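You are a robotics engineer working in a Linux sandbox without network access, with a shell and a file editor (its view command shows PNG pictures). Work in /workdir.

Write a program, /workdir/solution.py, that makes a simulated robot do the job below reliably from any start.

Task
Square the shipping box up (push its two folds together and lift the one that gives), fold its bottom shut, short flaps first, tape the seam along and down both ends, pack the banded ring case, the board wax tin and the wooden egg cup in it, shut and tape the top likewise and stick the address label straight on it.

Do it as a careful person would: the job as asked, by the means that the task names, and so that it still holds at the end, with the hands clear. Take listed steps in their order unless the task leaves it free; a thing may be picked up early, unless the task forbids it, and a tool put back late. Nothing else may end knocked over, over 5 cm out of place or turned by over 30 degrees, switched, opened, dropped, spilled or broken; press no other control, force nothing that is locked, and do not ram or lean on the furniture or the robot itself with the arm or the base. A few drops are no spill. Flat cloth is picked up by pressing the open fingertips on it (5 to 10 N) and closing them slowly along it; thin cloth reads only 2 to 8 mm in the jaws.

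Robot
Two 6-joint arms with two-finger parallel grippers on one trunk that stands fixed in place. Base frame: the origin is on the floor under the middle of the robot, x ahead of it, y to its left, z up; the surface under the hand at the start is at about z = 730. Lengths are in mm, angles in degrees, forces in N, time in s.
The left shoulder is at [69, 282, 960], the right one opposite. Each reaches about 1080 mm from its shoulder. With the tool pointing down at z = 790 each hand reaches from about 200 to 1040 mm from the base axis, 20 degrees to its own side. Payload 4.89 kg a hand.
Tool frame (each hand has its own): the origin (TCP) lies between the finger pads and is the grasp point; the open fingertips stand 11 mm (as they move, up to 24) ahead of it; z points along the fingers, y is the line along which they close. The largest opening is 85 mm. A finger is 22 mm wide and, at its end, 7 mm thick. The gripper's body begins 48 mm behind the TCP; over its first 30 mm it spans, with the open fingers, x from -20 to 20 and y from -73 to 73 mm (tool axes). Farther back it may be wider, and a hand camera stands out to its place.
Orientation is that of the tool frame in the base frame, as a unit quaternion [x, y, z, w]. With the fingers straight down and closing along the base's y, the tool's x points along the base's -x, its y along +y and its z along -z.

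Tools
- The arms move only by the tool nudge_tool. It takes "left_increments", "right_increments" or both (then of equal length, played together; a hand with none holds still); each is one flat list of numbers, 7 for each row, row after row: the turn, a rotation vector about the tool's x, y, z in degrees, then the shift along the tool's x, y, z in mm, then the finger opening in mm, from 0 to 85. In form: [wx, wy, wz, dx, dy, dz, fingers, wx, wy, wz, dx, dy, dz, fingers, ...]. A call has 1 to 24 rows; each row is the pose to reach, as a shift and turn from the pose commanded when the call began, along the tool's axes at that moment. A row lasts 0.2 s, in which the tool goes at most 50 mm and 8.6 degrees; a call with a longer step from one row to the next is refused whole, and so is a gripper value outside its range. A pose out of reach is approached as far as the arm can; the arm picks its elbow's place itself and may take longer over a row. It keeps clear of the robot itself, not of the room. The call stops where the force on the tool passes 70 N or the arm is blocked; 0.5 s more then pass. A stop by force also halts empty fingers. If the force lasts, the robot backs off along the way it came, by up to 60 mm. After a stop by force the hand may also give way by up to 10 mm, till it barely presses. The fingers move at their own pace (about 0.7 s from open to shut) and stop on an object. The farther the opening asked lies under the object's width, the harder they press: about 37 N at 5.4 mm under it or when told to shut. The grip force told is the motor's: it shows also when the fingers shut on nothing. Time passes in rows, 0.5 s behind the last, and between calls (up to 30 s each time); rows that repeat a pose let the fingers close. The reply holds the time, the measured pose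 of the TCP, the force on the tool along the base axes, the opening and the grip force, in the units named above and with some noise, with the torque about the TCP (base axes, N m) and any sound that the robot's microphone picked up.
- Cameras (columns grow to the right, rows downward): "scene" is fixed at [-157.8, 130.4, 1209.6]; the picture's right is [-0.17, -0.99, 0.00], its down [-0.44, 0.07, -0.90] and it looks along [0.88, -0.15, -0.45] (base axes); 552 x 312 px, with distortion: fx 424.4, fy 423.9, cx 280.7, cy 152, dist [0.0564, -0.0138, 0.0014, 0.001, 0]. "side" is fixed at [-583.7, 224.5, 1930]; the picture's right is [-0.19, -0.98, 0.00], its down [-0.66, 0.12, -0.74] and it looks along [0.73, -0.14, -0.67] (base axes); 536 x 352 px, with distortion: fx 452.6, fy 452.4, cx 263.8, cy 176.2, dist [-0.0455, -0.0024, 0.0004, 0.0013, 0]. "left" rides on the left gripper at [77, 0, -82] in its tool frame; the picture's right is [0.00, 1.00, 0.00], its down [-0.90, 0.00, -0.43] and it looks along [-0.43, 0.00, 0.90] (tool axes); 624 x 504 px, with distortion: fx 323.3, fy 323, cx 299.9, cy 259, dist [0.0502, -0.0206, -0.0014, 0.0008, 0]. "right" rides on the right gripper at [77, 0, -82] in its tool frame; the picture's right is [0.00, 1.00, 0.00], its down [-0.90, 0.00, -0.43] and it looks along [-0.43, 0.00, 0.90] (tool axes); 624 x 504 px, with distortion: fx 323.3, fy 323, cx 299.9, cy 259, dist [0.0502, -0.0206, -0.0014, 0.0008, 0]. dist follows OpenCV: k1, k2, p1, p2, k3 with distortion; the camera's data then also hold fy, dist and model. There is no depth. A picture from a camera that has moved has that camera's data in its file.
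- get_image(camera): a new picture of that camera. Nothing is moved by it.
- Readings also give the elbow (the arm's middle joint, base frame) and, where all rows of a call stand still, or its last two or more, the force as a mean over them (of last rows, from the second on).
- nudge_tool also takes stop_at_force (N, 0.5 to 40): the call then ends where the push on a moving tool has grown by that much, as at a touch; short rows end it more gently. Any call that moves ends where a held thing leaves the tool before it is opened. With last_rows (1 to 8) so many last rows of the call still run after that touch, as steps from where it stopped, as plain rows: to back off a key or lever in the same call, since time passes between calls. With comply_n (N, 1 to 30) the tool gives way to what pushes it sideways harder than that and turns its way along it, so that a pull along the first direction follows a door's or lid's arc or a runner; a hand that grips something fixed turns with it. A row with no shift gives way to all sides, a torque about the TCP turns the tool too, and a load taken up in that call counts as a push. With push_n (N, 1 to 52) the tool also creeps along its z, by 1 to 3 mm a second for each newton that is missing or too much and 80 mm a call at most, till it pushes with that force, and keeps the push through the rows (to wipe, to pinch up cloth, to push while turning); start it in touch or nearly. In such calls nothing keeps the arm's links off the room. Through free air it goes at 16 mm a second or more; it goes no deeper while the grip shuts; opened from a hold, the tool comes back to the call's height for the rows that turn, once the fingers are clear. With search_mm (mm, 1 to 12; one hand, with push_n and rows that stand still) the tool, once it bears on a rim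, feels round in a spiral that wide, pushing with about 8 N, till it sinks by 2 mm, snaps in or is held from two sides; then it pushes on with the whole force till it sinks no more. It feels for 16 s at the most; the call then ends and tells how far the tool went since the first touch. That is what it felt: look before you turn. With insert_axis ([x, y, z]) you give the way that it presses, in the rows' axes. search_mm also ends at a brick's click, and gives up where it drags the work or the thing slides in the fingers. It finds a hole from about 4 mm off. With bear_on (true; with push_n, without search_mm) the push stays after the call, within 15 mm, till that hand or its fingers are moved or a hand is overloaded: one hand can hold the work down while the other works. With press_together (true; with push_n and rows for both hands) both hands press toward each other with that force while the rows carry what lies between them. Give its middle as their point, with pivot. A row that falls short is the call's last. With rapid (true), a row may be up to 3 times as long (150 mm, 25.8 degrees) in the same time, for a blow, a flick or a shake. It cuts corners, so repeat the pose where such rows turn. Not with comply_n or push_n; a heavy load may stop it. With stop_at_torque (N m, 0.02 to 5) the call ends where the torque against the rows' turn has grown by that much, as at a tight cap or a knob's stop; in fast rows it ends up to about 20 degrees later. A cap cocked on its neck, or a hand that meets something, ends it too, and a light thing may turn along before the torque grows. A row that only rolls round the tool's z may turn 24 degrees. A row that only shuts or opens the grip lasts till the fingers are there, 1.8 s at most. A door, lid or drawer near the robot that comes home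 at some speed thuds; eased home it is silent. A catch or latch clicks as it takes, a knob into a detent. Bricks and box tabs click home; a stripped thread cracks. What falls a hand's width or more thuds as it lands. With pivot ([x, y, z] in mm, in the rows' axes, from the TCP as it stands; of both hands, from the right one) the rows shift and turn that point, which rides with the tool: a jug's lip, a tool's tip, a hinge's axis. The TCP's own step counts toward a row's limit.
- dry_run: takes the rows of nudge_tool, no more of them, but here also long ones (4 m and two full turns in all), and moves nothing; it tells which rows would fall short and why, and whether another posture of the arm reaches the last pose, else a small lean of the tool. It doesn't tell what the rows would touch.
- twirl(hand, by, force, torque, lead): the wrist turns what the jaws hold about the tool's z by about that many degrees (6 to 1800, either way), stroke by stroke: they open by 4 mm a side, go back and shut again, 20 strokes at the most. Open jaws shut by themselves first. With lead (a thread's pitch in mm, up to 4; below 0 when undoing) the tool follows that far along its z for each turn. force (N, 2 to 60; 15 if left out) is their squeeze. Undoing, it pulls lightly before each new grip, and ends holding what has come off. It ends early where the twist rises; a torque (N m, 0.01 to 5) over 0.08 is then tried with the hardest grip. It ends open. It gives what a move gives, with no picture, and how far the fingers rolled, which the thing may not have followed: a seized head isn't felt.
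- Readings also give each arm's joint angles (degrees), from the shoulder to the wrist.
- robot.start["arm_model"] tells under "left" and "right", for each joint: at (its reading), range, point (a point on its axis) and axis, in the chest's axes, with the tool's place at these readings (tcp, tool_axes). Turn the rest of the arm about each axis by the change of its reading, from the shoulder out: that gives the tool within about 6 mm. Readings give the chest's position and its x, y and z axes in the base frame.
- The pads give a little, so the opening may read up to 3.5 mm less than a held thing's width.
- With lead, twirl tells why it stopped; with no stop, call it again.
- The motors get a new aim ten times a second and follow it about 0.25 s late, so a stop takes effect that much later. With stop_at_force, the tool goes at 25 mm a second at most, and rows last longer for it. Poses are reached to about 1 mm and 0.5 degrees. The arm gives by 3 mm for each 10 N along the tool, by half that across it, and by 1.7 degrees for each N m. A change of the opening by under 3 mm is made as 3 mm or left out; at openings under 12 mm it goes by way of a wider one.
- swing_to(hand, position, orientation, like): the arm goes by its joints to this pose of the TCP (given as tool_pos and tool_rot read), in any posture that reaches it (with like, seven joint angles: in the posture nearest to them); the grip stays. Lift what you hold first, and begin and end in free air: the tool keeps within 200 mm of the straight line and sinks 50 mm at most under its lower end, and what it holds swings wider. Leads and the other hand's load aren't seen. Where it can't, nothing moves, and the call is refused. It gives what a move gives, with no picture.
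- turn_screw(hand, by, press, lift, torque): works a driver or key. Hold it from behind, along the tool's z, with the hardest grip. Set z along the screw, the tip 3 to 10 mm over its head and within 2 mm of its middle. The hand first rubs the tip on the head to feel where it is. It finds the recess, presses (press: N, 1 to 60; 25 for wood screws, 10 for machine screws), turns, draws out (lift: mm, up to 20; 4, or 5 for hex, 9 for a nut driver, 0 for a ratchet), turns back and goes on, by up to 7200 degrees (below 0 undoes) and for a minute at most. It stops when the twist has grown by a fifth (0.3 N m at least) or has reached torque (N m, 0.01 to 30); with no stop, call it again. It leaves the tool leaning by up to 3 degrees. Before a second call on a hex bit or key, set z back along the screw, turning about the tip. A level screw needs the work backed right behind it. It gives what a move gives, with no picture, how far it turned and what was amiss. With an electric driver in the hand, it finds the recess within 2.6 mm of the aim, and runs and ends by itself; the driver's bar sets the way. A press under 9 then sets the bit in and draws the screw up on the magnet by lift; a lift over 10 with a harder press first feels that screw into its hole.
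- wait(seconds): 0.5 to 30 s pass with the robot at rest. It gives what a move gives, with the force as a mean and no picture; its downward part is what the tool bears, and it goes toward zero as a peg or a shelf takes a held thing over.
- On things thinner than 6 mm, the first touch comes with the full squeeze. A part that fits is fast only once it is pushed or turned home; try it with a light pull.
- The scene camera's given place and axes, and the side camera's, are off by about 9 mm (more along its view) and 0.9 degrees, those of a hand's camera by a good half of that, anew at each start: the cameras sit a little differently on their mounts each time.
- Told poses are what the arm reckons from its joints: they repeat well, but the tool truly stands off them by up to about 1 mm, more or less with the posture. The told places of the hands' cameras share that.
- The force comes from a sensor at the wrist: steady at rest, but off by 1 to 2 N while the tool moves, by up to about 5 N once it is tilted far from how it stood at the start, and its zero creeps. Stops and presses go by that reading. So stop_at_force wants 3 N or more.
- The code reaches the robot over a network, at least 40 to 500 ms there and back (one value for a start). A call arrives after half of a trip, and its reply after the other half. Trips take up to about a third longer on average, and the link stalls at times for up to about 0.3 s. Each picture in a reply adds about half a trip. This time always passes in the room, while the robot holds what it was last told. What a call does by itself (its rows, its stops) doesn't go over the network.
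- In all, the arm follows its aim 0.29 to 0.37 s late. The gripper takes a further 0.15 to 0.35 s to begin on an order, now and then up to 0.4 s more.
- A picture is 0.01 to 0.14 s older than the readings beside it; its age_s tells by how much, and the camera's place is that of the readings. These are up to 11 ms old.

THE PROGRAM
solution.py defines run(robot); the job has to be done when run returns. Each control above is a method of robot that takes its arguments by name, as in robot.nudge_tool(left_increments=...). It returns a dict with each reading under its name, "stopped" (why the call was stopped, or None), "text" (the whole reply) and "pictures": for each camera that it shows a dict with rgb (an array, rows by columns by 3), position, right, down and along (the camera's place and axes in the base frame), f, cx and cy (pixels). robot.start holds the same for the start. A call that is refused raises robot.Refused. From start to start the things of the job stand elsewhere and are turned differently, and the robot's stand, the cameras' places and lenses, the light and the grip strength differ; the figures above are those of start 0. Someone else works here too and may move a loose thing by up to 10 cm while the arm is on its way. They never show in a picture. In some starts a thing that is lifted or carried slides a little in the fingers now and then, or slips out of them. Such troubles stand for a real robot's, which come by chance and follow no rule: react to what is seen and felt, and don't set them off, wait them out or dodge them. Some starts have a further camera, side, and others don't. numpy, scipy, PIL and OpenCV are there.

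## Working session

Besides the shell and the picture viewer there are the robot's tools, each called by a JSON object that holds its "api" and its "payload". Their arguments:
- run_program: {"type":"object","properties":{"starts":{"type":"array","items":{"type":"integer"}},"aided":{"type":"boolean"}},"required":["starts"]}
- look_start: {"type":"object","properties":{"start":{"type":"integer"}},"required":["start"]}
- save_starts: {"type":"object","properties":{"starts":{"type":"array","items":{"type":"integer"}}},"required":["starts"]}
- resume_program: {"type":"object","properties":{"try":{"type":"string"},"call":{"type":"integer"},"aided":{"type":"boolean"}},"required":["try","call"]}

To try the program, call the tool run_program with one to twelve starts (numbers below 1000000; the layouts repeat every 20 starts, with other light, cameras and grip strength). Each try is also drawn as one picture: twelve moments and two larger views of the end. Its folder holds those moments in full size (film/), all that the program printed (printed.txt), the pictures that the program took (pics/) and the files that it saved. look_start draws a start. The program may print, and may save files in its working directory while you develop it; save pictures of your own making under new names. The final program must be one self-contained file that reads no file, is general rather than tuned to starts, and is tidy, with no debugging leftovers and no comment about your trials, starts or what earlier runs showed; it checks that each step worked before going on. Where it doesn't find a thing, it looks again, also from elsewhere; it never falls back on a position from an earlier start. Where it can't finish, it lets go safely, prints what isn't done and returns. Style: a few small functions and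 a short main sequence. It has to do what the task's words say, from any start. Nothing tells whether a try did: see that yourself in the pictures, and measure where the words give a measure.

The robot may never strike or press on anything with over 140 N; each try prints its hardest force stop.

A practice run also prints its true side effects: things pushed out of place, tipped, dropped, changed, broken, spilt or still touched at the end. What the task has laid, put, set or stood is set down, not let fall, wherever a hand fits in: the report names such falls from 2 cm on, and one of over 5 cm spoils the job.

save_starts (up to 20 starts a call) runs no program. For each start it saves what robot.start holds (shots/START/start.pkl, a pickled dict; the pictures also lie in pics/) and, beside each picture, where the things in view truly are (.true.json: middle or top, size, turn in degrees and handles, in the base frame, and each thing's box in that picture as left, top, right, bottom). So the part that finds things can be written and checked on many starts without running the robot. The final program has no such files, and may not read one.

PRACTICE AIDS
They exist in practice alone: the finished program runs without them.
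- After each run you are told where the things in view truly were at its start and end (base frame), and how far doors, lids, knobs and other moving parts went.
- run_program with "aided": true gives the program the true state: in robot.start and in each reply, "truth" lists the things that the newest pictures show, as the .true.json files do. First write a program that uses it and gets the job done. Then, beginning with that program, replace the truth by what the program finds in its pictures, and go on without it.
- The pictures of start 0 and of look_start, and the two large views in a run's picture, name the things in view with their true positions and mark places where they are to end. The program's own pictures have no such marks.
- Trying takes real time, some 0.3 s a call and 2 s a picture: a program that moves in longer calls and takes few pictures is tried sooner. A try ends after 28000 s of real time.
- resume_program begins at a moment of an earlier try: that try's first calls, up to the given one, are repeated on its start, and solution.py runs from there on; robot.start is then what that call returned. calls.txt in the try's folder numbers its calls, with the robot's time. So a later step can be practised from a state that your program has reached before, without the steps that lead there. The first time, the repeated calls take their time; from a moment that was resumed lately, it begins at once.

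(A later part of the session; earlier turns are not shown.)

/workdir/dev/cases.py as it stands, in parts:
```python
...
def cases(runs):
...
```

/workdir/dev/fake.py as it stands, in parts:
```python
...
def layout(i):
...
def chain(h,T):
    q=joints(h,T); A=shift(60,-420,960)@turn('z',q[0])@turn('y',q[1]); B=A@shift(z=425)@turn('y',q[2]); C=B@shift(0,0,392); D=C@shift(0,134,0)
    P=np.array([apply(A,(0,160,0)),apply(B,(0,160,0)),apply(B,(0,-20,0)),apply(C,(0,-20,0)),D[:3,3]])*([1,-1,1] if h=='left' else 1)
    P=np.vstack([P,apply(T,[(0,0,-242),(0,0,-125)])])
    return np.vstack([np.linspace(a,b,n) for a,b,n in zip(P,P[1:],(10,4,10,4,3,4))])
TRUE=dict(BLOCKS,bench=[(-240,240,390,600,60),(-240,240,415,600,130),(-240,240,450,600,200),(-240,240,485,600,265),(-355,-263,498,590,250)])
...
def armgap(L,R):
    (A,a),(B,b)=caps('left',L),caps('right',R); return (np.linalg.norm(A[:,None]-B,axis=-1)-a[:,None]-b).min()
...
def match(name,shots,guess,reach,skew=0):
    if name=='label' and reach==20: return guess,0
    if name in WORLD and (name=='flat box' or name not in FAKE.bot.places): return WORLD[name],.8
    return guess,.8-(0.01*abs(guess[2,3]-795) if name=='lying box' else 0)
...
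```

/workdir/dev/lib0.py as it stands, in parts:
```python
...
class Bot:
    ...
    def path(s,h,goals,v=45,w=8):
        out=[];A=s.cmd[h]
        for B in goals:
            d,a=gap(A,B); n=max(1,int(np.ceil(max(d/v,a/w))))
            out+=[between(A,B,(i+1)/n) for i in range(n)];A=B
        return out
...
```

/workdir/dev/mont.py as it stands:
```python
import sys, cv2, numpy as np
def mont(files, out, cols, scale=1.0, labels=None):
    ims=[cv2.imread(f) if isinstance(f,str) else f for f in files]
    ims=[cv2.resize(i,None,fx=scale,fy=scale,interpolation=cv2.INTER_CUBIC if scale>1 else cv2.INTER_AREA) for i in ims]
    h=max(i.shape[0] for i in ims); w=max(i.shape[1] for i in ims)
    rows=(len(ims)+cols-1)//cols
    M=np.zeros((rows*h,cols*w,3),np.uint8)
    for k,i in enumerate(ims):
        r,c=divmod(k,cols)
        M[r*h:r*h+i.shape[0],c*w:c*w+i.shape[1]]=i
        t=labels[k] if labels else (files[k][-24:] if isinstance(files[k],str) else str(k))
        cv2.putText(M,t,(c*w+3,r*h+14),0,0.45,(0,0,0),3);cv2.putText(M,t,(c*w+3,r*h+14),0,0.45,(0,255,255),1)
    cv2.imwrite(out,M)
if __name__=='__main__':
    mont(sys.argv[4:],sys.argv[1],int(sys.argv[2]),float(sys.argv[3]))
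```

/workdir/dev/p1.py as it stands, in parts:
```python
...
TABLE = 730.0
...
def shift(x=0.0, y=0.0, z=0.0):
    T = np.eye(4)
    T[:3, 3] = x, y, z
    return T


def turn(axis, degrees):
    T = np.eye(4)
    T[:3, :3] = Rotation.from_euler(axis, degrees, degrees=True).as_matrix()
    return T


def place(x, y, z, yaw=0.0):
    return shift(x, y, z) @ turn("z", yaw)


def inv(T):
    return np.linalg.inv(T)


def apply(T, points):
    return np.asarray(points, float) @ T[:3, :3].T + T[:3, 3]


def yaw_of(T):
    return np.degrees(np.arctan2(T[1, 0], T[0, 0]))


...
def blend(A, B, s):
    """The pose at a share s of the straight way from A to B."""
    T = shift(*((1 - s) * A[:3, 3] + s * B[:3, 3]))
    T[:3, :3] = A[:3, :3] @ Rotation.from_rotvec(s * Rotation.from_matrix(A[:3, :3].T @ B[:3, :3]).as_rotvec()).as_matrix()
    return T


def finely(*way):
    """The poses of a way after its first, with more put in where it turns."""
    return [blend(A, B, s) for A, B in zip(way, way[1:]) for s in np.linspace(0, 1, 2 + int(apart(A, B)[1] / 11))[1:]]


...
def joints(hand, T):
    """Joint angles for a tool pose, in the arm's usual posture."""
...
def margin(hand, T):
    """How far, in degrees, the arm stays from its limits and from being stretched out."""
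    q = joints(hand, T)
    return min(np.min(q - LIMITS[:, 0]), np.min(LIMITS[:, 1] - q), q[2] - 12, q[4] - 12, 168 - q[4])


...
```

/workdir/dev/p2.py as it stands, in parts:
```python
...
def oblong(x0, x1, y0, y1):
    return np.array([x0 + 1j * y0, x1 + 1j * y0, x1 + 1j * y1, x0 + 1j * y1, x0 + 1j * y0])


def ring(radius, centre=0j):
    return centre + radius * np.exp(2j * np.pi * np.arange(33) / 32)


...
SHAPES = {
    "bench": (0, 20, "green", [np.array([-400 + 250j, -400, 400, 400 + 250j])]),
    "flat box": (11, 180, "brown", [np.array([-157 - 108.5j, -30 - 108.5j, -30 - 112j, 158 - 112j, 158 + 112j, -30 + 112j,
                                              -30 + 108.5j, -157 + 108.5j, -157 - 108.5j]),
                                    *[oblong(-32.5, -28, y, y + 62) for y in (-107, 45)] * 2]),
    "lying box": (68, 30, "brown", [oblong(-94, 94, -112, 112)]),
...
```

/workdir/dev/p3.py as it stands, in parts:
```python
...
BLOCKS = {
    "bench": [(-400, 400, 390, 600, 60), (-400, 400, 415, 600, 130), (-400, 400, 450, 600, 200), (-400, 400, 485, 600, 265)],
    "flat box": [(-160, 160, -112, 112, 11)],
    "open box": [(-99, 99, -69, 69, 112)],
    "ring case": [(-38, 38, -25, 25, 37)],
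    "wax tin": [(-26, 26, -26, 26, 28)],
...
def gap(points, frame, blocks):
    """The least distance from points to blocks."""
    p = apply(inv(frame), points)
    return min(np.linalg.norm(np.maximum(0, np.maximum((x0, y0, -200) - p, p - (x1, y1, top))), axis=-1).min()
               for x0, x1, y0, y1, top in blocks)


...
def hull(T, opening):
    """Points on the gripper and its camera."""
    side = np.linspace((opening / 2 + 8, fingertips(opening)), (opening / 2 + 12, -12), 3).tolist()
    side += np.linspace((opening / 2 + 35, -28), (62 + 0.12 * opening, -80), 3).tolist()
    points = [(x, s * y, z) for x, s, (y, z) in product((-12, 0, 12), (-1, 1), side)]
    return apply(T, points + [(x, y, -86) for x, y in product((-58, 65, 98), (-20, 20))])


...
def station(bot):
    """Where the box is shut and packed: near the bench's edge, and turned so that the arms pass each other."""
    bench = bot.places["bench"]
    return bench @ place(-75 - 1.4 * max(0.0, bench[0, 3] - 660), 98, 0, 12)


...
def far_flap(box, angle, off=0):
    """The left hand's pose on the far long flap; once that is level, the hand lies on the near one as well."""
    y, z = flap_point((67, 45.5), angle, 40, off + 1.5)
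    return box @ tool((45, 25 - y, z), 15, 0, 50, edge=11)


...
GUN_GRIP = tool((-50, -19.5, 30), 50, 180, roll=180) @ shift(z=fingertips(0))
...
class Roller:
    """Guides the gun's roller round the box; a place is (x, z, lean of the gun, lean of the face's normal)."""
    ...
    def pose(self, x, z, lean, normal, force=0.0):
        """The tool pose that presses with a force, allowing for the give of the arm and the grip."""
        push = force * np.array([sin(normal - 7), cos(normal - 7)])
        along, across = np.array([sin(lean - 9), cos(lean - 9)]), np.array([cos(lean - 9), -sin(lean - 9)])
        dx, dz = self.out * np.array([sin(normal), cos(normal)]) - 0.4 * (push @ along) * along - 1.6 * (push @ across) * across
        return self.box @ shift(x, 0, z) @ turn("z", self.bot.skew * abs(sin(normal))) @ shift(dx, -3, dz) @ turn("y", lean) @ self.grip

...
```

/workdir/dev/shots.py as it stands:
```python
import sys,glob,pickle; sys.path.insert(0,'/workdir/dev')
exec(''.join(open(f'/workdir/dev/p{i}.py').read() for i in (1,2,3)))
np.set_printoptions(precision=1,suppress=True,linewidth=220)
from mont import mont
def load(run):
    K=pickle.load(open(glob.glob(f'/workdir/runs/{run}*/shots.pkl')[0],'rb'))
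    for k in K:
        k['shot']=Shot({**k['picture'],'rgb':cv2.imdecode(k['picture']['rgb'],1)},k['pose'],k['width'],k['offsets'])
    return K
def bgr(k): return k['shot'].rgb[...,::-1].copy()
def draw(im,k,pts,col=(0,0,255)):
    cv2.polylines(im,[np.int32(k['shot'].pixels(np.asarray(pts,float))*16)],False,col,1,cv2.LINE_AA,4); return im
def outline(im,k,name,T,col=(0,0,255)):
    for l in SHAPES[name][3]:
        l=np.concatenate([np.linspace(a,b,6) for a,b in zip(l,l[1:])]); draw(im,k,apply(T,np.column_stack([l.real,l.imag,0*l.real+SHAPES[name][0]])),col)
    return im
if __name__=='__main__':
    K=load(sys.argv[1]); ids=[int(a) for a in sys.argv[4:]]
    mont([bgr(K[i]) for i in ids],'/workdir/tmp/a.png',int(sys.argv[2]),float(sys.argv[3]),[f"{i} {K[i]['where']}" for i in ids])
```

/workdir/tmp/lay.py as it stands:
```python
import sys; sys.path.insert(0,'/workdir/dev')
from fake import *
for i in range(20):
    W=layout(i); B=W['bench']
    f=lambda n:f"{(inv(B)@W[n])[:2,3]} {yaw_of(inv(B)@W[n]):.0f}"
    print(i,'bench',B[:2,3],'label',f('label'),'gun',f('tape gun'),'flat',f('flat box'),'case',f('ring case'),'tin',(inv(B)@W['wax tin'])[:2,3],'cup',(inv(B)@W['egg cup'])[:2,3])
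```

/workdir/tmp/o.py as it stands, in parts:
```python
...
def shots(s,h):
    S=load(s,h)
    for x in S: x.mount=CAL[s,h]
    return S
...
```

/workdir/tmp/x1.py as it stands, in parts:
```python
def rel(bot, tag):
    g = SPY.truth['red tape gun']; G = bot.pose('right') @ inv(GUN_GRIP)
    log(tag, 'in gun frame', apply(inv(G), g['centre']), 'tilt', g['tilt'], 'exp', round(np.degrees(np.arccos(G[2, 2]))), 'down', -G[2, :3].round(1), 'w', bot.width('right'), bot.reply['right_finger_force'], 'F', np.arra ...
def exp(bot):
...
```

{"api": "resume_program", "payload": {"try": "053_start8", "call": 119, "aided": true}}

```text
start 8: the program ran to its end; ended at 450 s after 75 calls; force stops 0; side effects: none; picture: runs/054_start8/film.png
truly, at the start (base frame, mm): shipping box middle [709.0, -36.0, 732.0], turned 151.0 degrees; banded ring case middle [843.0, -352.0, 748.0], turned 113.0 degrees; shipping box inside top [728.0, -2.0, 798.0], turned 151.0 degrees; board wax tin middle [397.0, 128.0, 744.0], turned -70.0 degrees; wooden egg cup middle [454.0, 208.0, 750.0], turned 156.0 degrees; address label middle [642.0, 267.0, 805.0], turned -45.0 degrees; label feeder middle [644.0, 269.0, 767.0], turned -45.0 degrees; wrapping paper roll middle [760.0, 435.0, 855.0], turned -45.0 degrees; shipping box right bottom flap middle [605.0, 107.0, 734.0], turned to -0.0 degrees (shut 90.0, open 0.0); shipping box back bottom flap middle [633.0, 96.0, 740.0], turned to 0.0 degrees (shut 90.0, open 0.0); shipping box left top flap middle [698.0, -116.0, 738.0], turned to 0.0 degrees (shut 90.0, open 0.0); shipping box front top flap middle [670.0, -105.0, 732.0], turned to 0.0 degrees (shut 90.0, open 0.0); shipping box right wall middle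 [569.0, 42.0, 734.0], turned to 2.0 degrees (shut 90.0, open 0.0); shipping box back wall middle [595.0, 27.0, 740.0], turned to 178.0 degrees (shut 90.0, open 0.0); packing leaflet middle [947.0, 169.0, 863.0], turned -45.0 degrees; shipping box front bottom flap middle [747.0, 33.0, 732.0], turned to 0.0 degrees (shut 90.0, open 0.0)
truly, at the end (base frame, mm): shipping box middle [574.0, -100.0, 841.0], turned -33.0 degrees; banded ring case middle [843.0, -352.0, 748.0], turned 113.0 degrees; shipping box inside top [610.0, -44.0, 881.0], turned -33.0 degrees; board wax tin middle [397.0, 128.0, 744.0], turned -70.0 degrees; wooden egg cup middle [454.0, 208.0, 750.0], turned 156.0 degrees; address label middle [642.0, 267.0, 805.0], turned -45.0 degrees; shipping box front bottom flap middle [574.0, -100.0, 920.0], turned to 0.0 degrees (shut 90.0, open 0.0); wrapping paper roll middle [760.0, 435.0, 855.0], turned -45.0 degrees; label feeder middle [644.0, 269.0, 767.0], turned -45.0 degrees; shipping box right bottom flap middle [692.0, -97.0, 916.0], turned to -0.1 degrees (shut 90.0, open 0.0)
truly, parts that move: shipping box right bottom flap turns from 90 (shut) to 0 (open) degrees: -0 at the start, -0.1 to -0 on the way, -0.1 at the end; shipping box back bottom flap turns from 90 (shut) to 0 (open) degrees: 0 at the start, 0 to 0.6 on the way, 0.6 at the end; shipping box left top flap turns from 90 (shut) to 0 (open) degrees: 0 at the start, 0 to 0.3 on the way, 0.3 at the end; shipping box front top flap turns from 90 (shut) to 0 (open) degrees: 0 at the start, 0 to 0.4 on the way, 0.4 at the end; shipping box right wall turns from 90 (shut) to 0 (open) degrees: 2 at the start, 2 to 135 on the way, 89.6 at the end; shipping box back wall turns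 from 90 (shut) to 0 (open) degrees: 178 at the start, 45 to 178 on the way, 90.4 at the end; shipping box front bottom flap turns from 90 (shut) to 0 (open) degrees: 0 at the start, 0 to 0.1 on the way, 0 at the end; shipping box back top flap turns from 90 (shut) to 0 (open) degrees: 0 at the start, 0 to 1.5 on the way, 1.4 at the end
The box is packed, taped and labelled.
calls 194, 450 s
```

```bash
cd /workdir && grep "gun frame\|STOP\|NOT\|match" runs/054*/log.txt | cut -c1-170 | sed 's/in gun frame//' | head -50
```

```text
[122 297s] match tape gun 0.77 [ 976.2 -172.   730. ] 53.6 off [ 5.6 28.6] -47.0
[126 310s] match hub 0.78 [ 991.4 -142.1  730. ] 53.6 off [-2. -3.] -0.0
[129 318s] taken  [ 0.1 -2.5 29.9] tilt 1 exp 0 down [ 0. -0. -1.] w 22.7 27.4 F [ 1.9 -2.4 -4. ] M [20. 54. 33.]
[130 320s] 0  [ 0.2 -2.1 29.7] tilt 1 exp 0 down [ 0. -0. -1.] w 22.7 27.9 F [ 2.5 -2.8 -4.3] M [21. 58. 35.]
[131 322s] 5  [ 0.1 -1.8 29.2] tilt 21 exp 21 down [ 0.1  0.3 -0.9] w 22.7 27.5 F [ 1.2 -2.1 -4.6] M [28. 28. 54.]
[132 324s] 10  [-0.1 -1.3 29.4] tilt 45 exp 46 down [ 0.3  0.6 -0.7] w 22.7 26.6 F [ 0.8 -0.  -5.7] M [ 22. -17.  48.]
[133 326s] 15  [ 0.5 -1.9 29.6] tilt 66 exp 67 down [ 0.6  0.7 -0.4] w 22.7 27.1 F [ 0.9  2.4 -4.7] M [  3. -43.  22.]
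[134 328s] 20  [ 0.8 -1.4 30.2] tilt 82 exp 83 down [ 0.8  0.5 -0.1] w 22.7 27.6 F [ 1.7  3.8 -3.6] M [-18. -53. -15.]
[135 330s] 25  [ 0.5 -2.1 29.7] tilt 89 exp 90 down [0.9 0.4 0. ] w 22.7 27.4 F [ 3.   3.9 -1.7] M [-25. -33. -30.]
[136 331s] 30  [-0.1 -0.9 30.1] tilt 89 exp 90 down [ 0.9  0.4 -0. ] w 22.7 28.1 F [ 2.1  4.3 -2. ] M [-26. -44. -31.]
[140 339s] match hub 0.79 [ 991.7 -140.3  850.1] 53.4 off [ 0. -2.] -0.0
[147 353s] match tape gun 0.77 [ 974.5 -170.   730. ] 52.9 off [0.6 2.6] -0.7
[150 357s] match hub 0.77 [ 989.8 -139.   730. ] 52.9 off [-1. -2.] 0.0
[153 364s] taken  [ 0.7 -2.3 29.5] tilt 1 exp 0 down [ 0.  0. -1.] w 22.7 27.8 F [ 2.1 -2.6 -3.8] M [18. 59. 31.]
[154 366s] 0  [ 0.9 -2.5 29.2] tilt 1 exp 0 down [ 0.  0. -1.] w 22.7 27.4 F [ 1.6 -2.6 -3.9] M [20. 52. 32.]
[155 368s] 5  [ 0.2 -3.2 29.4] tilt 21 exp 21 down [ 0.1  0.4 -0.9] w 22.7 27.8 F [ 1.3 -2.1 -4.5] M [31. 29. 56.]
[156 370s] 10  [ 0.1 -2.1 28.3] tilt 45 exp 46 down [ 0.3  0.6 -0.7] w 22.7 27.9 F [ 0.3 -0.1 -5. ] M [ 24. -16.  49.]
[157 372s] 15  [-0.2 -2.  29.1] tilt 66 exp 67 down [ 0.6  0.7 -0.4] w 22.7 27.5 F [-0.   2.7 -5.1] M [  0. -54.  21.]
[158 374s] 20  [ 0.4 -2.2 29.2] tilt 82 exp 83 down [ 0.8  0.5 -0.1] w 22.7 27.3 F [ 0.8  4.6 -3.3] M [-25. -56. -18.]
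[159 376s] 25  [ 1.  -1.6 29.7] tilt 89 exp 90 down [ 0.9  0.4 -0. ] w 22.7 27.6 F [ 1.9  4.  -1.6] M [-25. -41. -28.]
[160 378s] 30  [ 0.3 -2.  29.3] tilt 89 exp 90 down [ 0.9  0.4 -0. ] w 22.7 27.2 F [ 2.   4.3 -2.1] M [-27. -42. -30.]
[164 386s] match hub 0.79 [ 991.4 -137.   849.8] 52.7 off [ 1. -2.] 0.0
[171 400s] match tape gun 0.76 [ 973.4 -167.2  730. ] 52.2 off [1.6 2.6] -0.7
[174 404s] match hub 0.78 [ 989.7 -135.6  730. ] 52.2 off [-0. -2.] 0.0
[177 412s] taken  [ 0.2 -2.4 29. ] tilt 1 exp 0 down [ 0. -0. -1.] w 22.3 27.2 F [ 2.6 -3.  -4.1] M [24. 59. 39.]
[178 414s] 0  [-0.6 -2.2 28.3] tilt 1 exp 0 down [ 0. -0. -1.] w 22.3 27.4 F [ 1.8 -2.8 -3.4] M [19. 56. 33.]
[179 416s] 5  [-0.6 -2.5 28.9] tilt 21 exp 21 down [ 0.1  0.3 -0.9] w 22.3 27.4 F [ 1.5 -2.2 -4.4] M [30. 32. 54.]
[180 418s] 10  [-0.1 -1.5 28.5] tilt 45 exp 45 down [ 0.3  0.6 -0.7] w 22.3 27.9 F [ 0.7 -0.  -5.7] M [ 23. -20.  49.]
[181 420s] 15  [-0.1 -2.  28.5] tilt 66 exp 67 down [ 0.6  0.7 -0.4] w 22.3 28.3 F [ 0.6  2.9 -5. ] M [  0. -52.  16.]
[182 422s] 20  [ 0.3 -1.3 29.3] tilt 82 exp 83 down [ 0.8  0.5 -0.1] w 22.3 26.6 F [ 2.3  4.3 -3.4] M [-22. -46. -21.]
[183 423s] 25  [ 0.6 -1.8 28.8] tilt 89 exp 90 down [0.9 0.4 0. ] w 22.3 27.7 F [ 2.6  4.2 -2.2] M [-27. -42. -34.]
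[184 425s] 30  [ 0.3 -1.9 28.9] tilt 89 exp 90 down [ 0.9  0.4 -0. ] w 22.3 27.7 F [ 2.   4.7 -2. ] M [-30. -42. -33.]
[188 433s] match hub 0.78 [ 989.7 -135.4  849.8] 52.2 off [ 0. -2.] 0.0
```

```bash
cd /workdir && cat > tmp/e3.py <<'E'
import sys; sys.path.insert(0,'/workdir/dev')
import shots
from cases import *
C=[c for c in cases(['052','053','054']) if c['name']=='tape gun']
TR={'start8':(979,-175,55),'start18':(886,-242,58),'start11':(944,-281,55),'start10':(1088,-213,56),'start16':(1050,-246,55),'start15':(852,-352,67)}
seen=set()
for c in C:
    st=c['run'].split('_')[1]; key=(st,len(c['shots']))
    if st not in TR or (key in seen and (st,c['pic'])not in(('start8',17),('start15',20),('start15',21))): continue
    seen.add(key); G=place(*TR[st][:2],730,TR[st][2]); r=[]
    for h,w in ((44,10.5),(47,10.5),(50,10.5)):
        shots.SHAPES['tape gun']=(h,180,'red',[ring(37,35+8.5j),ring(54,35+8.5j),*[oblong(-153,-21,-19.5-w,-19.5+w)]*2])
        T,s=match('tape gun',c['shots'],G,140); D=inv(G)@T; r.append(f'{s:.2f} {D[:2,3]} {yaw_of(D):.1f}')
    print(c['run'],c['pic'],len(c['shots']),' | '.join(r))
E
OMP_NUM_THREADS=1 python tmp/e3.py
cat > tmp/g1.py <<'E'
import sys; sys.path.insert(0,'/workdir/dev')
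from fake import *
GP=np.array([(x,y,z) for x0,x1,y0,y1,top in BLOCKS['tape gun'] for x,y,z in product((x0,x1),(y0,y1),(0,top))])
class B: pass
def ev(i,sx,sy,h0,pitch,zc,ex=-170):
    b=B(); b.places=layout(i); b.skew=0; box=station(b)@shift(z=zc)@turn('z',180); R=Roller(b,box); gun=b.places['tape gun']
    if i==10: gun=shift(-14)@gun
    spot=box@place(sx,sy,0,h0); end=R.pose(ex,0,-25,-90)@inv(GUN_GRIP)
    way=finely(gun,blend(gun,spot,.5),spot,spot@turn('x',-90)@turn('z',pitch),end)
    way=[shift(z=TABLE+45-apply(G,GP)[:,2].min())@G for G in way]
    BB=[(-99,99,-69,69,47)]; L=shift(z=-11)@far_flap(box,90); out=[]
    for G in way:
        T=G@GUN_GRIP; P=apply(G,GP); H=hull(T,25); Cn=chain('right',T)
        out.append((margin('right',T),gap(P,b.places['bench'],TRUE['bench']),min(gap(P,box,BB),gap(H,box,BB),gap(Cn,box,BB)-50),min(H[:,2].min(),Cn[:,2].min()-50)-730,armgap(L,T)))
    Q=np.array([joints('right',G@GUN_GRIP) for G in way])
    return np.r_[np.min(out,0),np.abs(np.diff(Q,axis=0)).max()]
print('margin leaflet box low arms jump')
for sx,sy,h0,p in product((-300,-340),(-20,20),(-90,-75),(20,35)):
    r=np.array([ev(i,sx,sy,h0,p,zc) for i in (3,10,13,15,16,2) for zc in (111.5,47)]); print(sx,sy,h0,p,r.min(0)[:5],r[:,5].max().round())
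E
OMP_NUM_THREADS=1 python tmp/g1.py
```

```text
052_start10 7 8 0.46 [-2.9  3.1] -0.0 | 0.47 [3.1 0.1] -2.9 | 0.47 [1.1 3.1] -2.6
052_start10 8 1 0.07 [-158.9  -12.9] -14.0 | 0.06 [-158.9   -9.9] -14.0 | 0.06 [-152.9  -14.9] -16.9
052_start15 7 8 0.58 [ 1.1 -3.9] -3.3 | 0.61 [ 1.1 -1.9] -3.3 | 0.61 [2.1 0.1] -2.9
052_start18 7 8 0.62 [ 4.1 -1.9] -2.6 | 0.65 [ 3.1 -0.9] -2.9 | 0.66 [2.1 2.1] -2.9
052_start18 18 1 0.43 [6.1 2.1] 0.4 | 0.47 [4.1 2.1] 0.4 | 0.47 [2.1 2.1] 0.0
052_start8 7 8 0.56 [ 7.1 -0.9] -1.8 | 0.59 [5.1 0.1] -2.2 | 0.61 [3.1 1.1] -2.9
053_start11 7 8 0.60 [ 5.1 -2.9] -3.3 | 0.63 [ 5.1 -0.9] -3.7 | 0.64 [3.1 1.1] -4.4
053_start11 17 1 0.74 [3.1 2.1] -0.4 | 0.75 [3.1 1.1] -0.7 | 0.75 [3.1 2.1] -0.7
053_start15 18 1 0.73 [3.1 1.1] -1.1 | 0.73 [3.1 2.1] -0.4 | 0.73 [3.1 2.1] -0.7
053_start15 20 1 0.30 [ 90.1 -21.9] 87.1 | 0.29 [ 89.1 -18.9] 87.1 | 0.29 [ 89.1 -18.9] 87.1
053_start15 21 1 0.30 [ 91.1 -22.9] 86.7 | 0.29 [ 90.1 -22.9] 86.7 | 0.29 [ 89.1 -23.9] 86.4
053_start16 7 8 0.58 [10.1 -6.9] -3.7 | 0.60 [ 8.1 -3.9] -3.7 | 0.62 [ 5.1 -1.9] -4.4
053_start16 14 1 0.64 [ 4.1 -1.9] -0.7 | 0.66 [ 2.1 -0.9] -0.7 | 0.68 [ 1.1 -0.9] -0.7
053_start8 15 1 0.75 [2.1 2.1] -0.0 | 0.76 [2.1 2.1] -0.0 | 0.77 [2.1 3.1] 0.4
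053_start8 17 1 0.68 [82.1 84.1] 124.6 | 0.69 [81.1 84.1] 124.6 | 0.69 [80.1 83.1] 124.9
margin leaflet box low arms jump
-300 -20 -90 20 [ 16.   9.  35.  50. 127.] 23.0
-300 -20 -90 35 [ 24.   9.  40.  50. 135.] 19.0
-300 -20 -75 20 [ 13.   5.  32.  50. 158.] 22.0
-300 -20 -75 35 [ 22.   5.  38.  50. 158.] 18.0
-300 20 -90 20 [ 16.  29.  35.  50. 153.] 23.0
-300 20 -90 35 [ 23.  29.  40.  50. 150.] 20.0
-300 20 -75 20 [ 12.  24.  32.  50. 168.] 22.0
-300 20 -75 35 [ 21.  24.  38.  50. 168.] 21.0
-340 -20 -90 20 [ 16.   9.  45.  50. 131.] 22.0
-340 -20 -90 35 [ 24.   9.  49.  50. 135.] 18.0
-340 -20 -75 20 [ 13.   4.  44.  50. 158.] 22.0
-340 -20 -75 35 [ 22.   4.  48.  50. 158.] 19.0
-340 20 -90 20 [ 15.  29.  45.  50. 156.] 23.0
-340 20 -90 35 [ 23.  29.  49.  50. 157.] 18.0
-340 20 -75 20 [ 12.  22.  44.  50. 168.] 22.0
-340 20 -75 35 [ 21.  22.  48.  50. 168.] 21.0
```

```bash
cd /workdir && ls && ls dev tmp && wc -l dev/p*.py && cat dev/p1.py
```

```text
dev
pics
runs
shots
solution.py
start0
tmp
dev:
base.py
build.py
c1.py
cam.py
cases.py
dbg.py
e1.py
e10.py
e11.py
e12.py
e13.py
e14.py
e15.py
e16.py
e17.py
e18.py
e19.py
e2.py
e20.py
e21.py
e22.py
e23.py
e24.py
e25.py
e26.py
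e27.py
e28.py
e3.py
e4.py
e5.py
e6.py
e7.py
e8.py
e9.py
f.sh
fake.py
kin.py
lay.py
lib0.py
mont.py
p1.py
p2.py
p3.py
shots.py
steps.py
sum.py
trace.txt
vision.py
wrap.py
zoom.py

tmp:
a.png
b.png
cal.pkl
cal.py
e1.py
e2.py
e3.py
f1.py
f2.py
f3.py
f4.py
f5.py
f6.py
fit.py
fit2.py
fit3.py
full.py
g.py
g1.py
g2.py
g3.py
lay.py
m.png
m2.png
o.py
s1.py
scan.py
scan2.py
scan3.py
t1.py
t2.py
v.py
v2.py
vt.py
x1.py
x2.py
  249 dev/p1.py
  216 dev/p2.py
  674 dev/p3.py
 1139 total
"""Sets up a shipping box, packs it, tapes it shut and labels it.

Poses are 4 x 4 matrices in the base frame, in mm. A thing's frame lies on the bench under its middle,
except for the set-up box, whose frame is at the middle of its walls, with x along the seam.
"""
from itertools import combinations, product

import cv2
import numpy as np
from scipy.optimize import least_squares
from scipy.spatial.transform import Rotation

HANDS = ("left", "right")
TABLE = 730.0


class Trouble(Exception):
    """A step did not work."""


# ---------------------------------------------------------------- geometry

def unit(v):
    return np.asarray(v, float) / np.linalg.norm(v)


def shift(x=0.0, y=0.0, z=0.0):
    T = np.eye(4)
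    T[:3, 3] = x, y, z
    return T


def turn(axis, degrees):
    T = np.eye(4)
    T[:3, :3] = Rotation.from_euler(axis, degrees, degrees=True).as_matrix()
    return T


def place(x, y, z, yaw=0.0):
    return shift(x, y, z) @ turn("z", yaw)


def inv(T):
    return np.linalg.inv(T)


def apply(T, points):
    return np.asarray(points, float) @ T[:3, :3].T + T[:3, 3]


def yaw_of(T):
    return np.degrees(np.arctan2(T[1, 0], T[0, 0]))


def wrap(angle, period=360.0):
    return (angle + period / 2) % period - period / 2


def sin(degrees):
    return np.sin(np.radians(degrees))


def cos(degrees):
    return np.cos(np.radians(degrees))


def apart(A, B):
    """Distance and angle between two poses."""
    return np.linalg.norm(A[:3, 3] - B[:3, 3]), np.degrees(Rotation.from_matrix(A[:3, :3].T @ B[:3, :3]).magnitude())


def blend(A, B, s):
    """The pose at a share s of the straight way from A to B."""
    T = shift(*((1 - s) * A[:3, 3] + s * B[:3, 3]))
    T[:3, :3] = A[:3, :3] @ Rotation.from_rotvec(s * Rotation.from_matrix(A[:3, :3].T @ B[:3, :3]).as_rotvec()).as_matrix()
    return T


def finely(*way):
    """The poses of a way after its first, with more put in where it turns."""
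    return [blend(A, B, s) for A, B in zip(way, way[1:]) for s in np.linspace(0, 1, 2 + int(apart(A, B)[1] / 11))[1:]]


def fingertips(opening):
    """How far the fingertips stand ahead of the TCP."""
    return np.sqrt(57.5 ** 2 - (opening / 2 - 5.5) ** 2) - 33


def tool(point, lean=0.0, side=0.0, opening=0.0, roll=0.0, edge=0.0):
    """Tool pose with the fingertips at a point and the wrist leaning toward the bearing `side`.

    With no roll the camera is on the side leant to; `edge` picks a point along the tool's x.
    """
    return (shift(*point) @ turn("z", side) @ turn("y", lean) @ turn("x", 180) @ turn("z", roll)
            @ shift(-edge, 0, -fingertips(opening)))


# ---------------------------------------------------------------- arms

MIRROR = np.diag([1.0, -1.0, 1.0, 1.0])
LIMITS = np.array([[-170, 170], [-95, 112], [2, 164], [-66, 273], [-170, 170], [-175, 175]])


def joints(hand, T):
    """Joint angles for a tool pose, in the arm's usual posture."""
    T = shift(-60, 420, -960) @ (MIRROR @ T @ MIRROR if hand == "left" else T)
    wrist = T[:3, 3] - 242 * T[:3, 2]
    q1 = np.degrees(np.arctan2(wrist[1], wrist[0]) - np.arcsin(134 / np.hypot(*wrist[:2])))
    T = turn("z", -q1) @ T
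    x, z = T[:3, 0], T[:3, 2]
    a = unit(np.cross([0, 1, 0], z))
    c = T[:3, 3] - 242 * z + 100 * a
    q3 = np.arccos(np.clip((c[0] ** 2 + c[2] ** 2 - 425 ** 2 - 392 ** 2) / (2 * 425 * 392), -1, 1))
    q2 = np.arctan2(c[0], c[2]) - np.arctan2(392 * np.sin(q3), 425 + 392 * np.cos(q3))
    q4 = (np.degrees(q2 + q3 + np.arctan2(-a[2], -a[0])) + 66) % 360 - 66
    return np.array([q1, *np.degrees([q2, q3]), q4, *np.degrees([np.arccos(z[1]), np.arctan2(x @ np.cross(z, a), x @ a)])])


def links(hand, q):
    """Poses of the three wrist joints and of the tool for joint angles."""
    first = shift(60, -420, 960) @ turn("z", q[0]) @ turn("y", q[1]) @ shift(z=425) @ turn("y", q[2]) @ shift(z=392)
    second = first @ shift(0, 134) @ turn("y", -q[3])
    third = second @ shift(100) @ turn("x", 90 - q[4]) @ turn("z", -q[5]) @ turn("y", 180)
    return [MIRROR @ T @ MIRROR if hand == "left" else T for T in (first, second, third, third @ shift(z=242))]


def between(hand, A, B, s):
    """A pose on the way from A to B; wide turns follow the joints, which keeps the arm within its range."""
    T = blend(A, B, s)
    if apart(A, B)[1] > 40 and s < 1:
        J = links(hand, (1 - s) * joints(hand, A) + s * joints(hand, B))[-1]
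        return shift(z=max(0.0, T[2, 3] - J[2, 3])) @ J
    return T


def margin(hand, T):
    """How far, in degrees, the arm stays from its limits and from being stretched out."""
    q = joints(hand, T)
    return min(np.min(q - LIMITS[:, 0]), np.min(LIMITS[:, 1] - q), q[2] - 12, q[4] - 12, 168 - q[4])


def raised(hand, T, height):
    """A pose lifted to at least a height, and drawn toward the shoulder as far as the reach demands."""
    T = shift(z=max(0.0, height - T[2, 3])) @ T
    while joints(hand, T)[2] < 22:
        T = shift(*10 * unit(np.array([60, 420 if hand == "left" else -420]) - T[:2, 3])) @ T
    return T


def ends(frame, *poses):
    """The same waypoints at both ends of a frame's x, each end for the hand on its side."""
    left = 0 if frame[1, 0] > 0 else 180
    return {h: [frame @ turn("z", a) @ T for T in poses] for h, a in zip(HANDS, (left, left + 180))}


REST = {"left": tool((430, 430, 1050), 0, 180, 85), "right": tool((430, -430, 1050), 0, 180, 85)}


class Arms:
    """Moves the hands through waypoints, given by the hand's name as one pose or a list."""

    def __init__(self, robot):
        self.robot, self.reply = robot, robot.start
        self.aim = {h: self.pose(h) for h in HANDS}
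        self.opening = {h: min(85.0, self.width(h)) for h in HANDS}

    def pose(self, hand):
        T = shift(*self.reply[hand + "_tool_pos"])
        T[:3, :3] = Rotation.from_quat(self.reply[hand + "_tool_rot"]).as_matrix()
        return T

    def width(self, hand):
        return self.reply[hand + "_gripper_width"]

    def feel(self, hand):
        """The force on a hand at rest."""
        self.reply = self.robot.wait(seconds=0.5)
        return np.array(self.reply.get(hand + "_mean force", self.reply[hand + "_wrist_force"]))

    def rows(self, paths, step, swing):
        """Cuts the ways through the waypoints into rows, the hands keeping pace with each other."""
        rows = [{h: self.aim[h] for h in paths}]
        for k in range(max(map(len, paths.values()))):
            start, goal, count = rows[-1], {h: p[min(k, len(p) - 1)] for h, p in paths.items()}, 1
            while True:
                leg = [start] + [{h: between(h, start[h], goal[h], (i + 1) / count) for h in paths} for i in range(count)]
                excess = max(np.max(np.divide(apart(p[h], q[h]), (step, swing))) for p, q in zip(leg, leg[1:]) for h in paths)
                if excess <= 1.001:
                    break
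                if count > 300:
                    raise Trouble("a pose is out of reach")
                count = max(count + 1, int(count * excess))
            rows += leg[1:]
        return rows[1:]

    def play(self, rows, **options):
        """One call to the robot; returns why it stopped, or None."""
        for h in rows[0]:
            steps = [inv(self.aim[h]) @ row[h] for row in rows]
            options[h + "_increments"] = [float(v) for D in steps for v in (
                *Rotation.from_matrix(D[:3, :3]).as_rotvec(degrees=True), *D[:3, 3], self.opening[h])]
        self.reply = self.robot.nudge_tool(**options)
        stopped = self.reply["stopped"]
        self.aim.update({h: self.pose(h) for h in HANDS} if stopped else rows[-1])
        return stopped

    def move(self, step=40.0, swing=8.0, opening=None, touch=None, **paths):
        """Plays the waypoints, `step` mm and `swing` degrees a row; tells whether a touch ended them."""
        paths = {h: p if isinstance(p, list) else [p] for h, p in paths.items()}
        if opening is not None:
            self.opening.update({h: opening for h in paths})
        idle = {h: self.aim[h] for h in HANDS if h not in paths}
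        rows = self.rows(paths, step, swing)
        while rows:
            batch, rows = rows[:24], rows[24:]
            stopped = self.play(batch, **({"stop_at_force": touch} if touch else {}))
            if stopped:
                for h, T in idle.items():  # a stop also eases the push of a hand that holds something down
                    give = 0.3 * T[:3, 2] @ self.reply[h + "_wrist_force"]
                    if apart(T, self.aim[h])[0] > 1.5:
                        self.play(self.rows({h: [T @ shift(z=give)]}, 10, 4))
                        self.aim[h] = T
                if "left the tool" not in stopped:
                    if touch:
                        return True
                    raise Trouble(stopped)
                nearest = np.argmin([sum(sum(apart(row[h], self.aim[h])) for h in paths) for row in batch])
                rows = self.rows({h: [batch[nearest][h]] for h in paths}, step, swing) + batch[nearest + 1:] + rows
            elif any(apart(self.aim[h], self.pose(h))[0] > 10 + np.linalg.norm(self.reply[h + "_wrist_force"]) for h in paths):
                self.aim.update({h: self.pose(h) for h in paths})
                raise Trouble("a hand fell short of its pose")
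        return False

    def fly(self, height=990.0, opening=None, step=45.0, **paths):
        """Takes free hands up, across and down to their first waypoints, and on through the others."""
        for h, p in paths.items():
            p = p if isinstance(p, list) else [p]
            self.aim[h] = self.pose(h)
            paths[h] = [raised(h, self.aim[h], height), raised(h, p[0], height), *p]
        self.move(step=step, **{h: p[0] for h, p in paths.items()})
        self.move(step=step, opening=opening, **{h: p[1:] for h, p in paths.items()})

    def rest(self, *hands):
        """Takes hands out of the way."""
        away = {h: REST[h] for h in hands if apart(self.pose(h), REST[h])[0] > 20}
        if away:
            self.fly(opening=85, **away)
```

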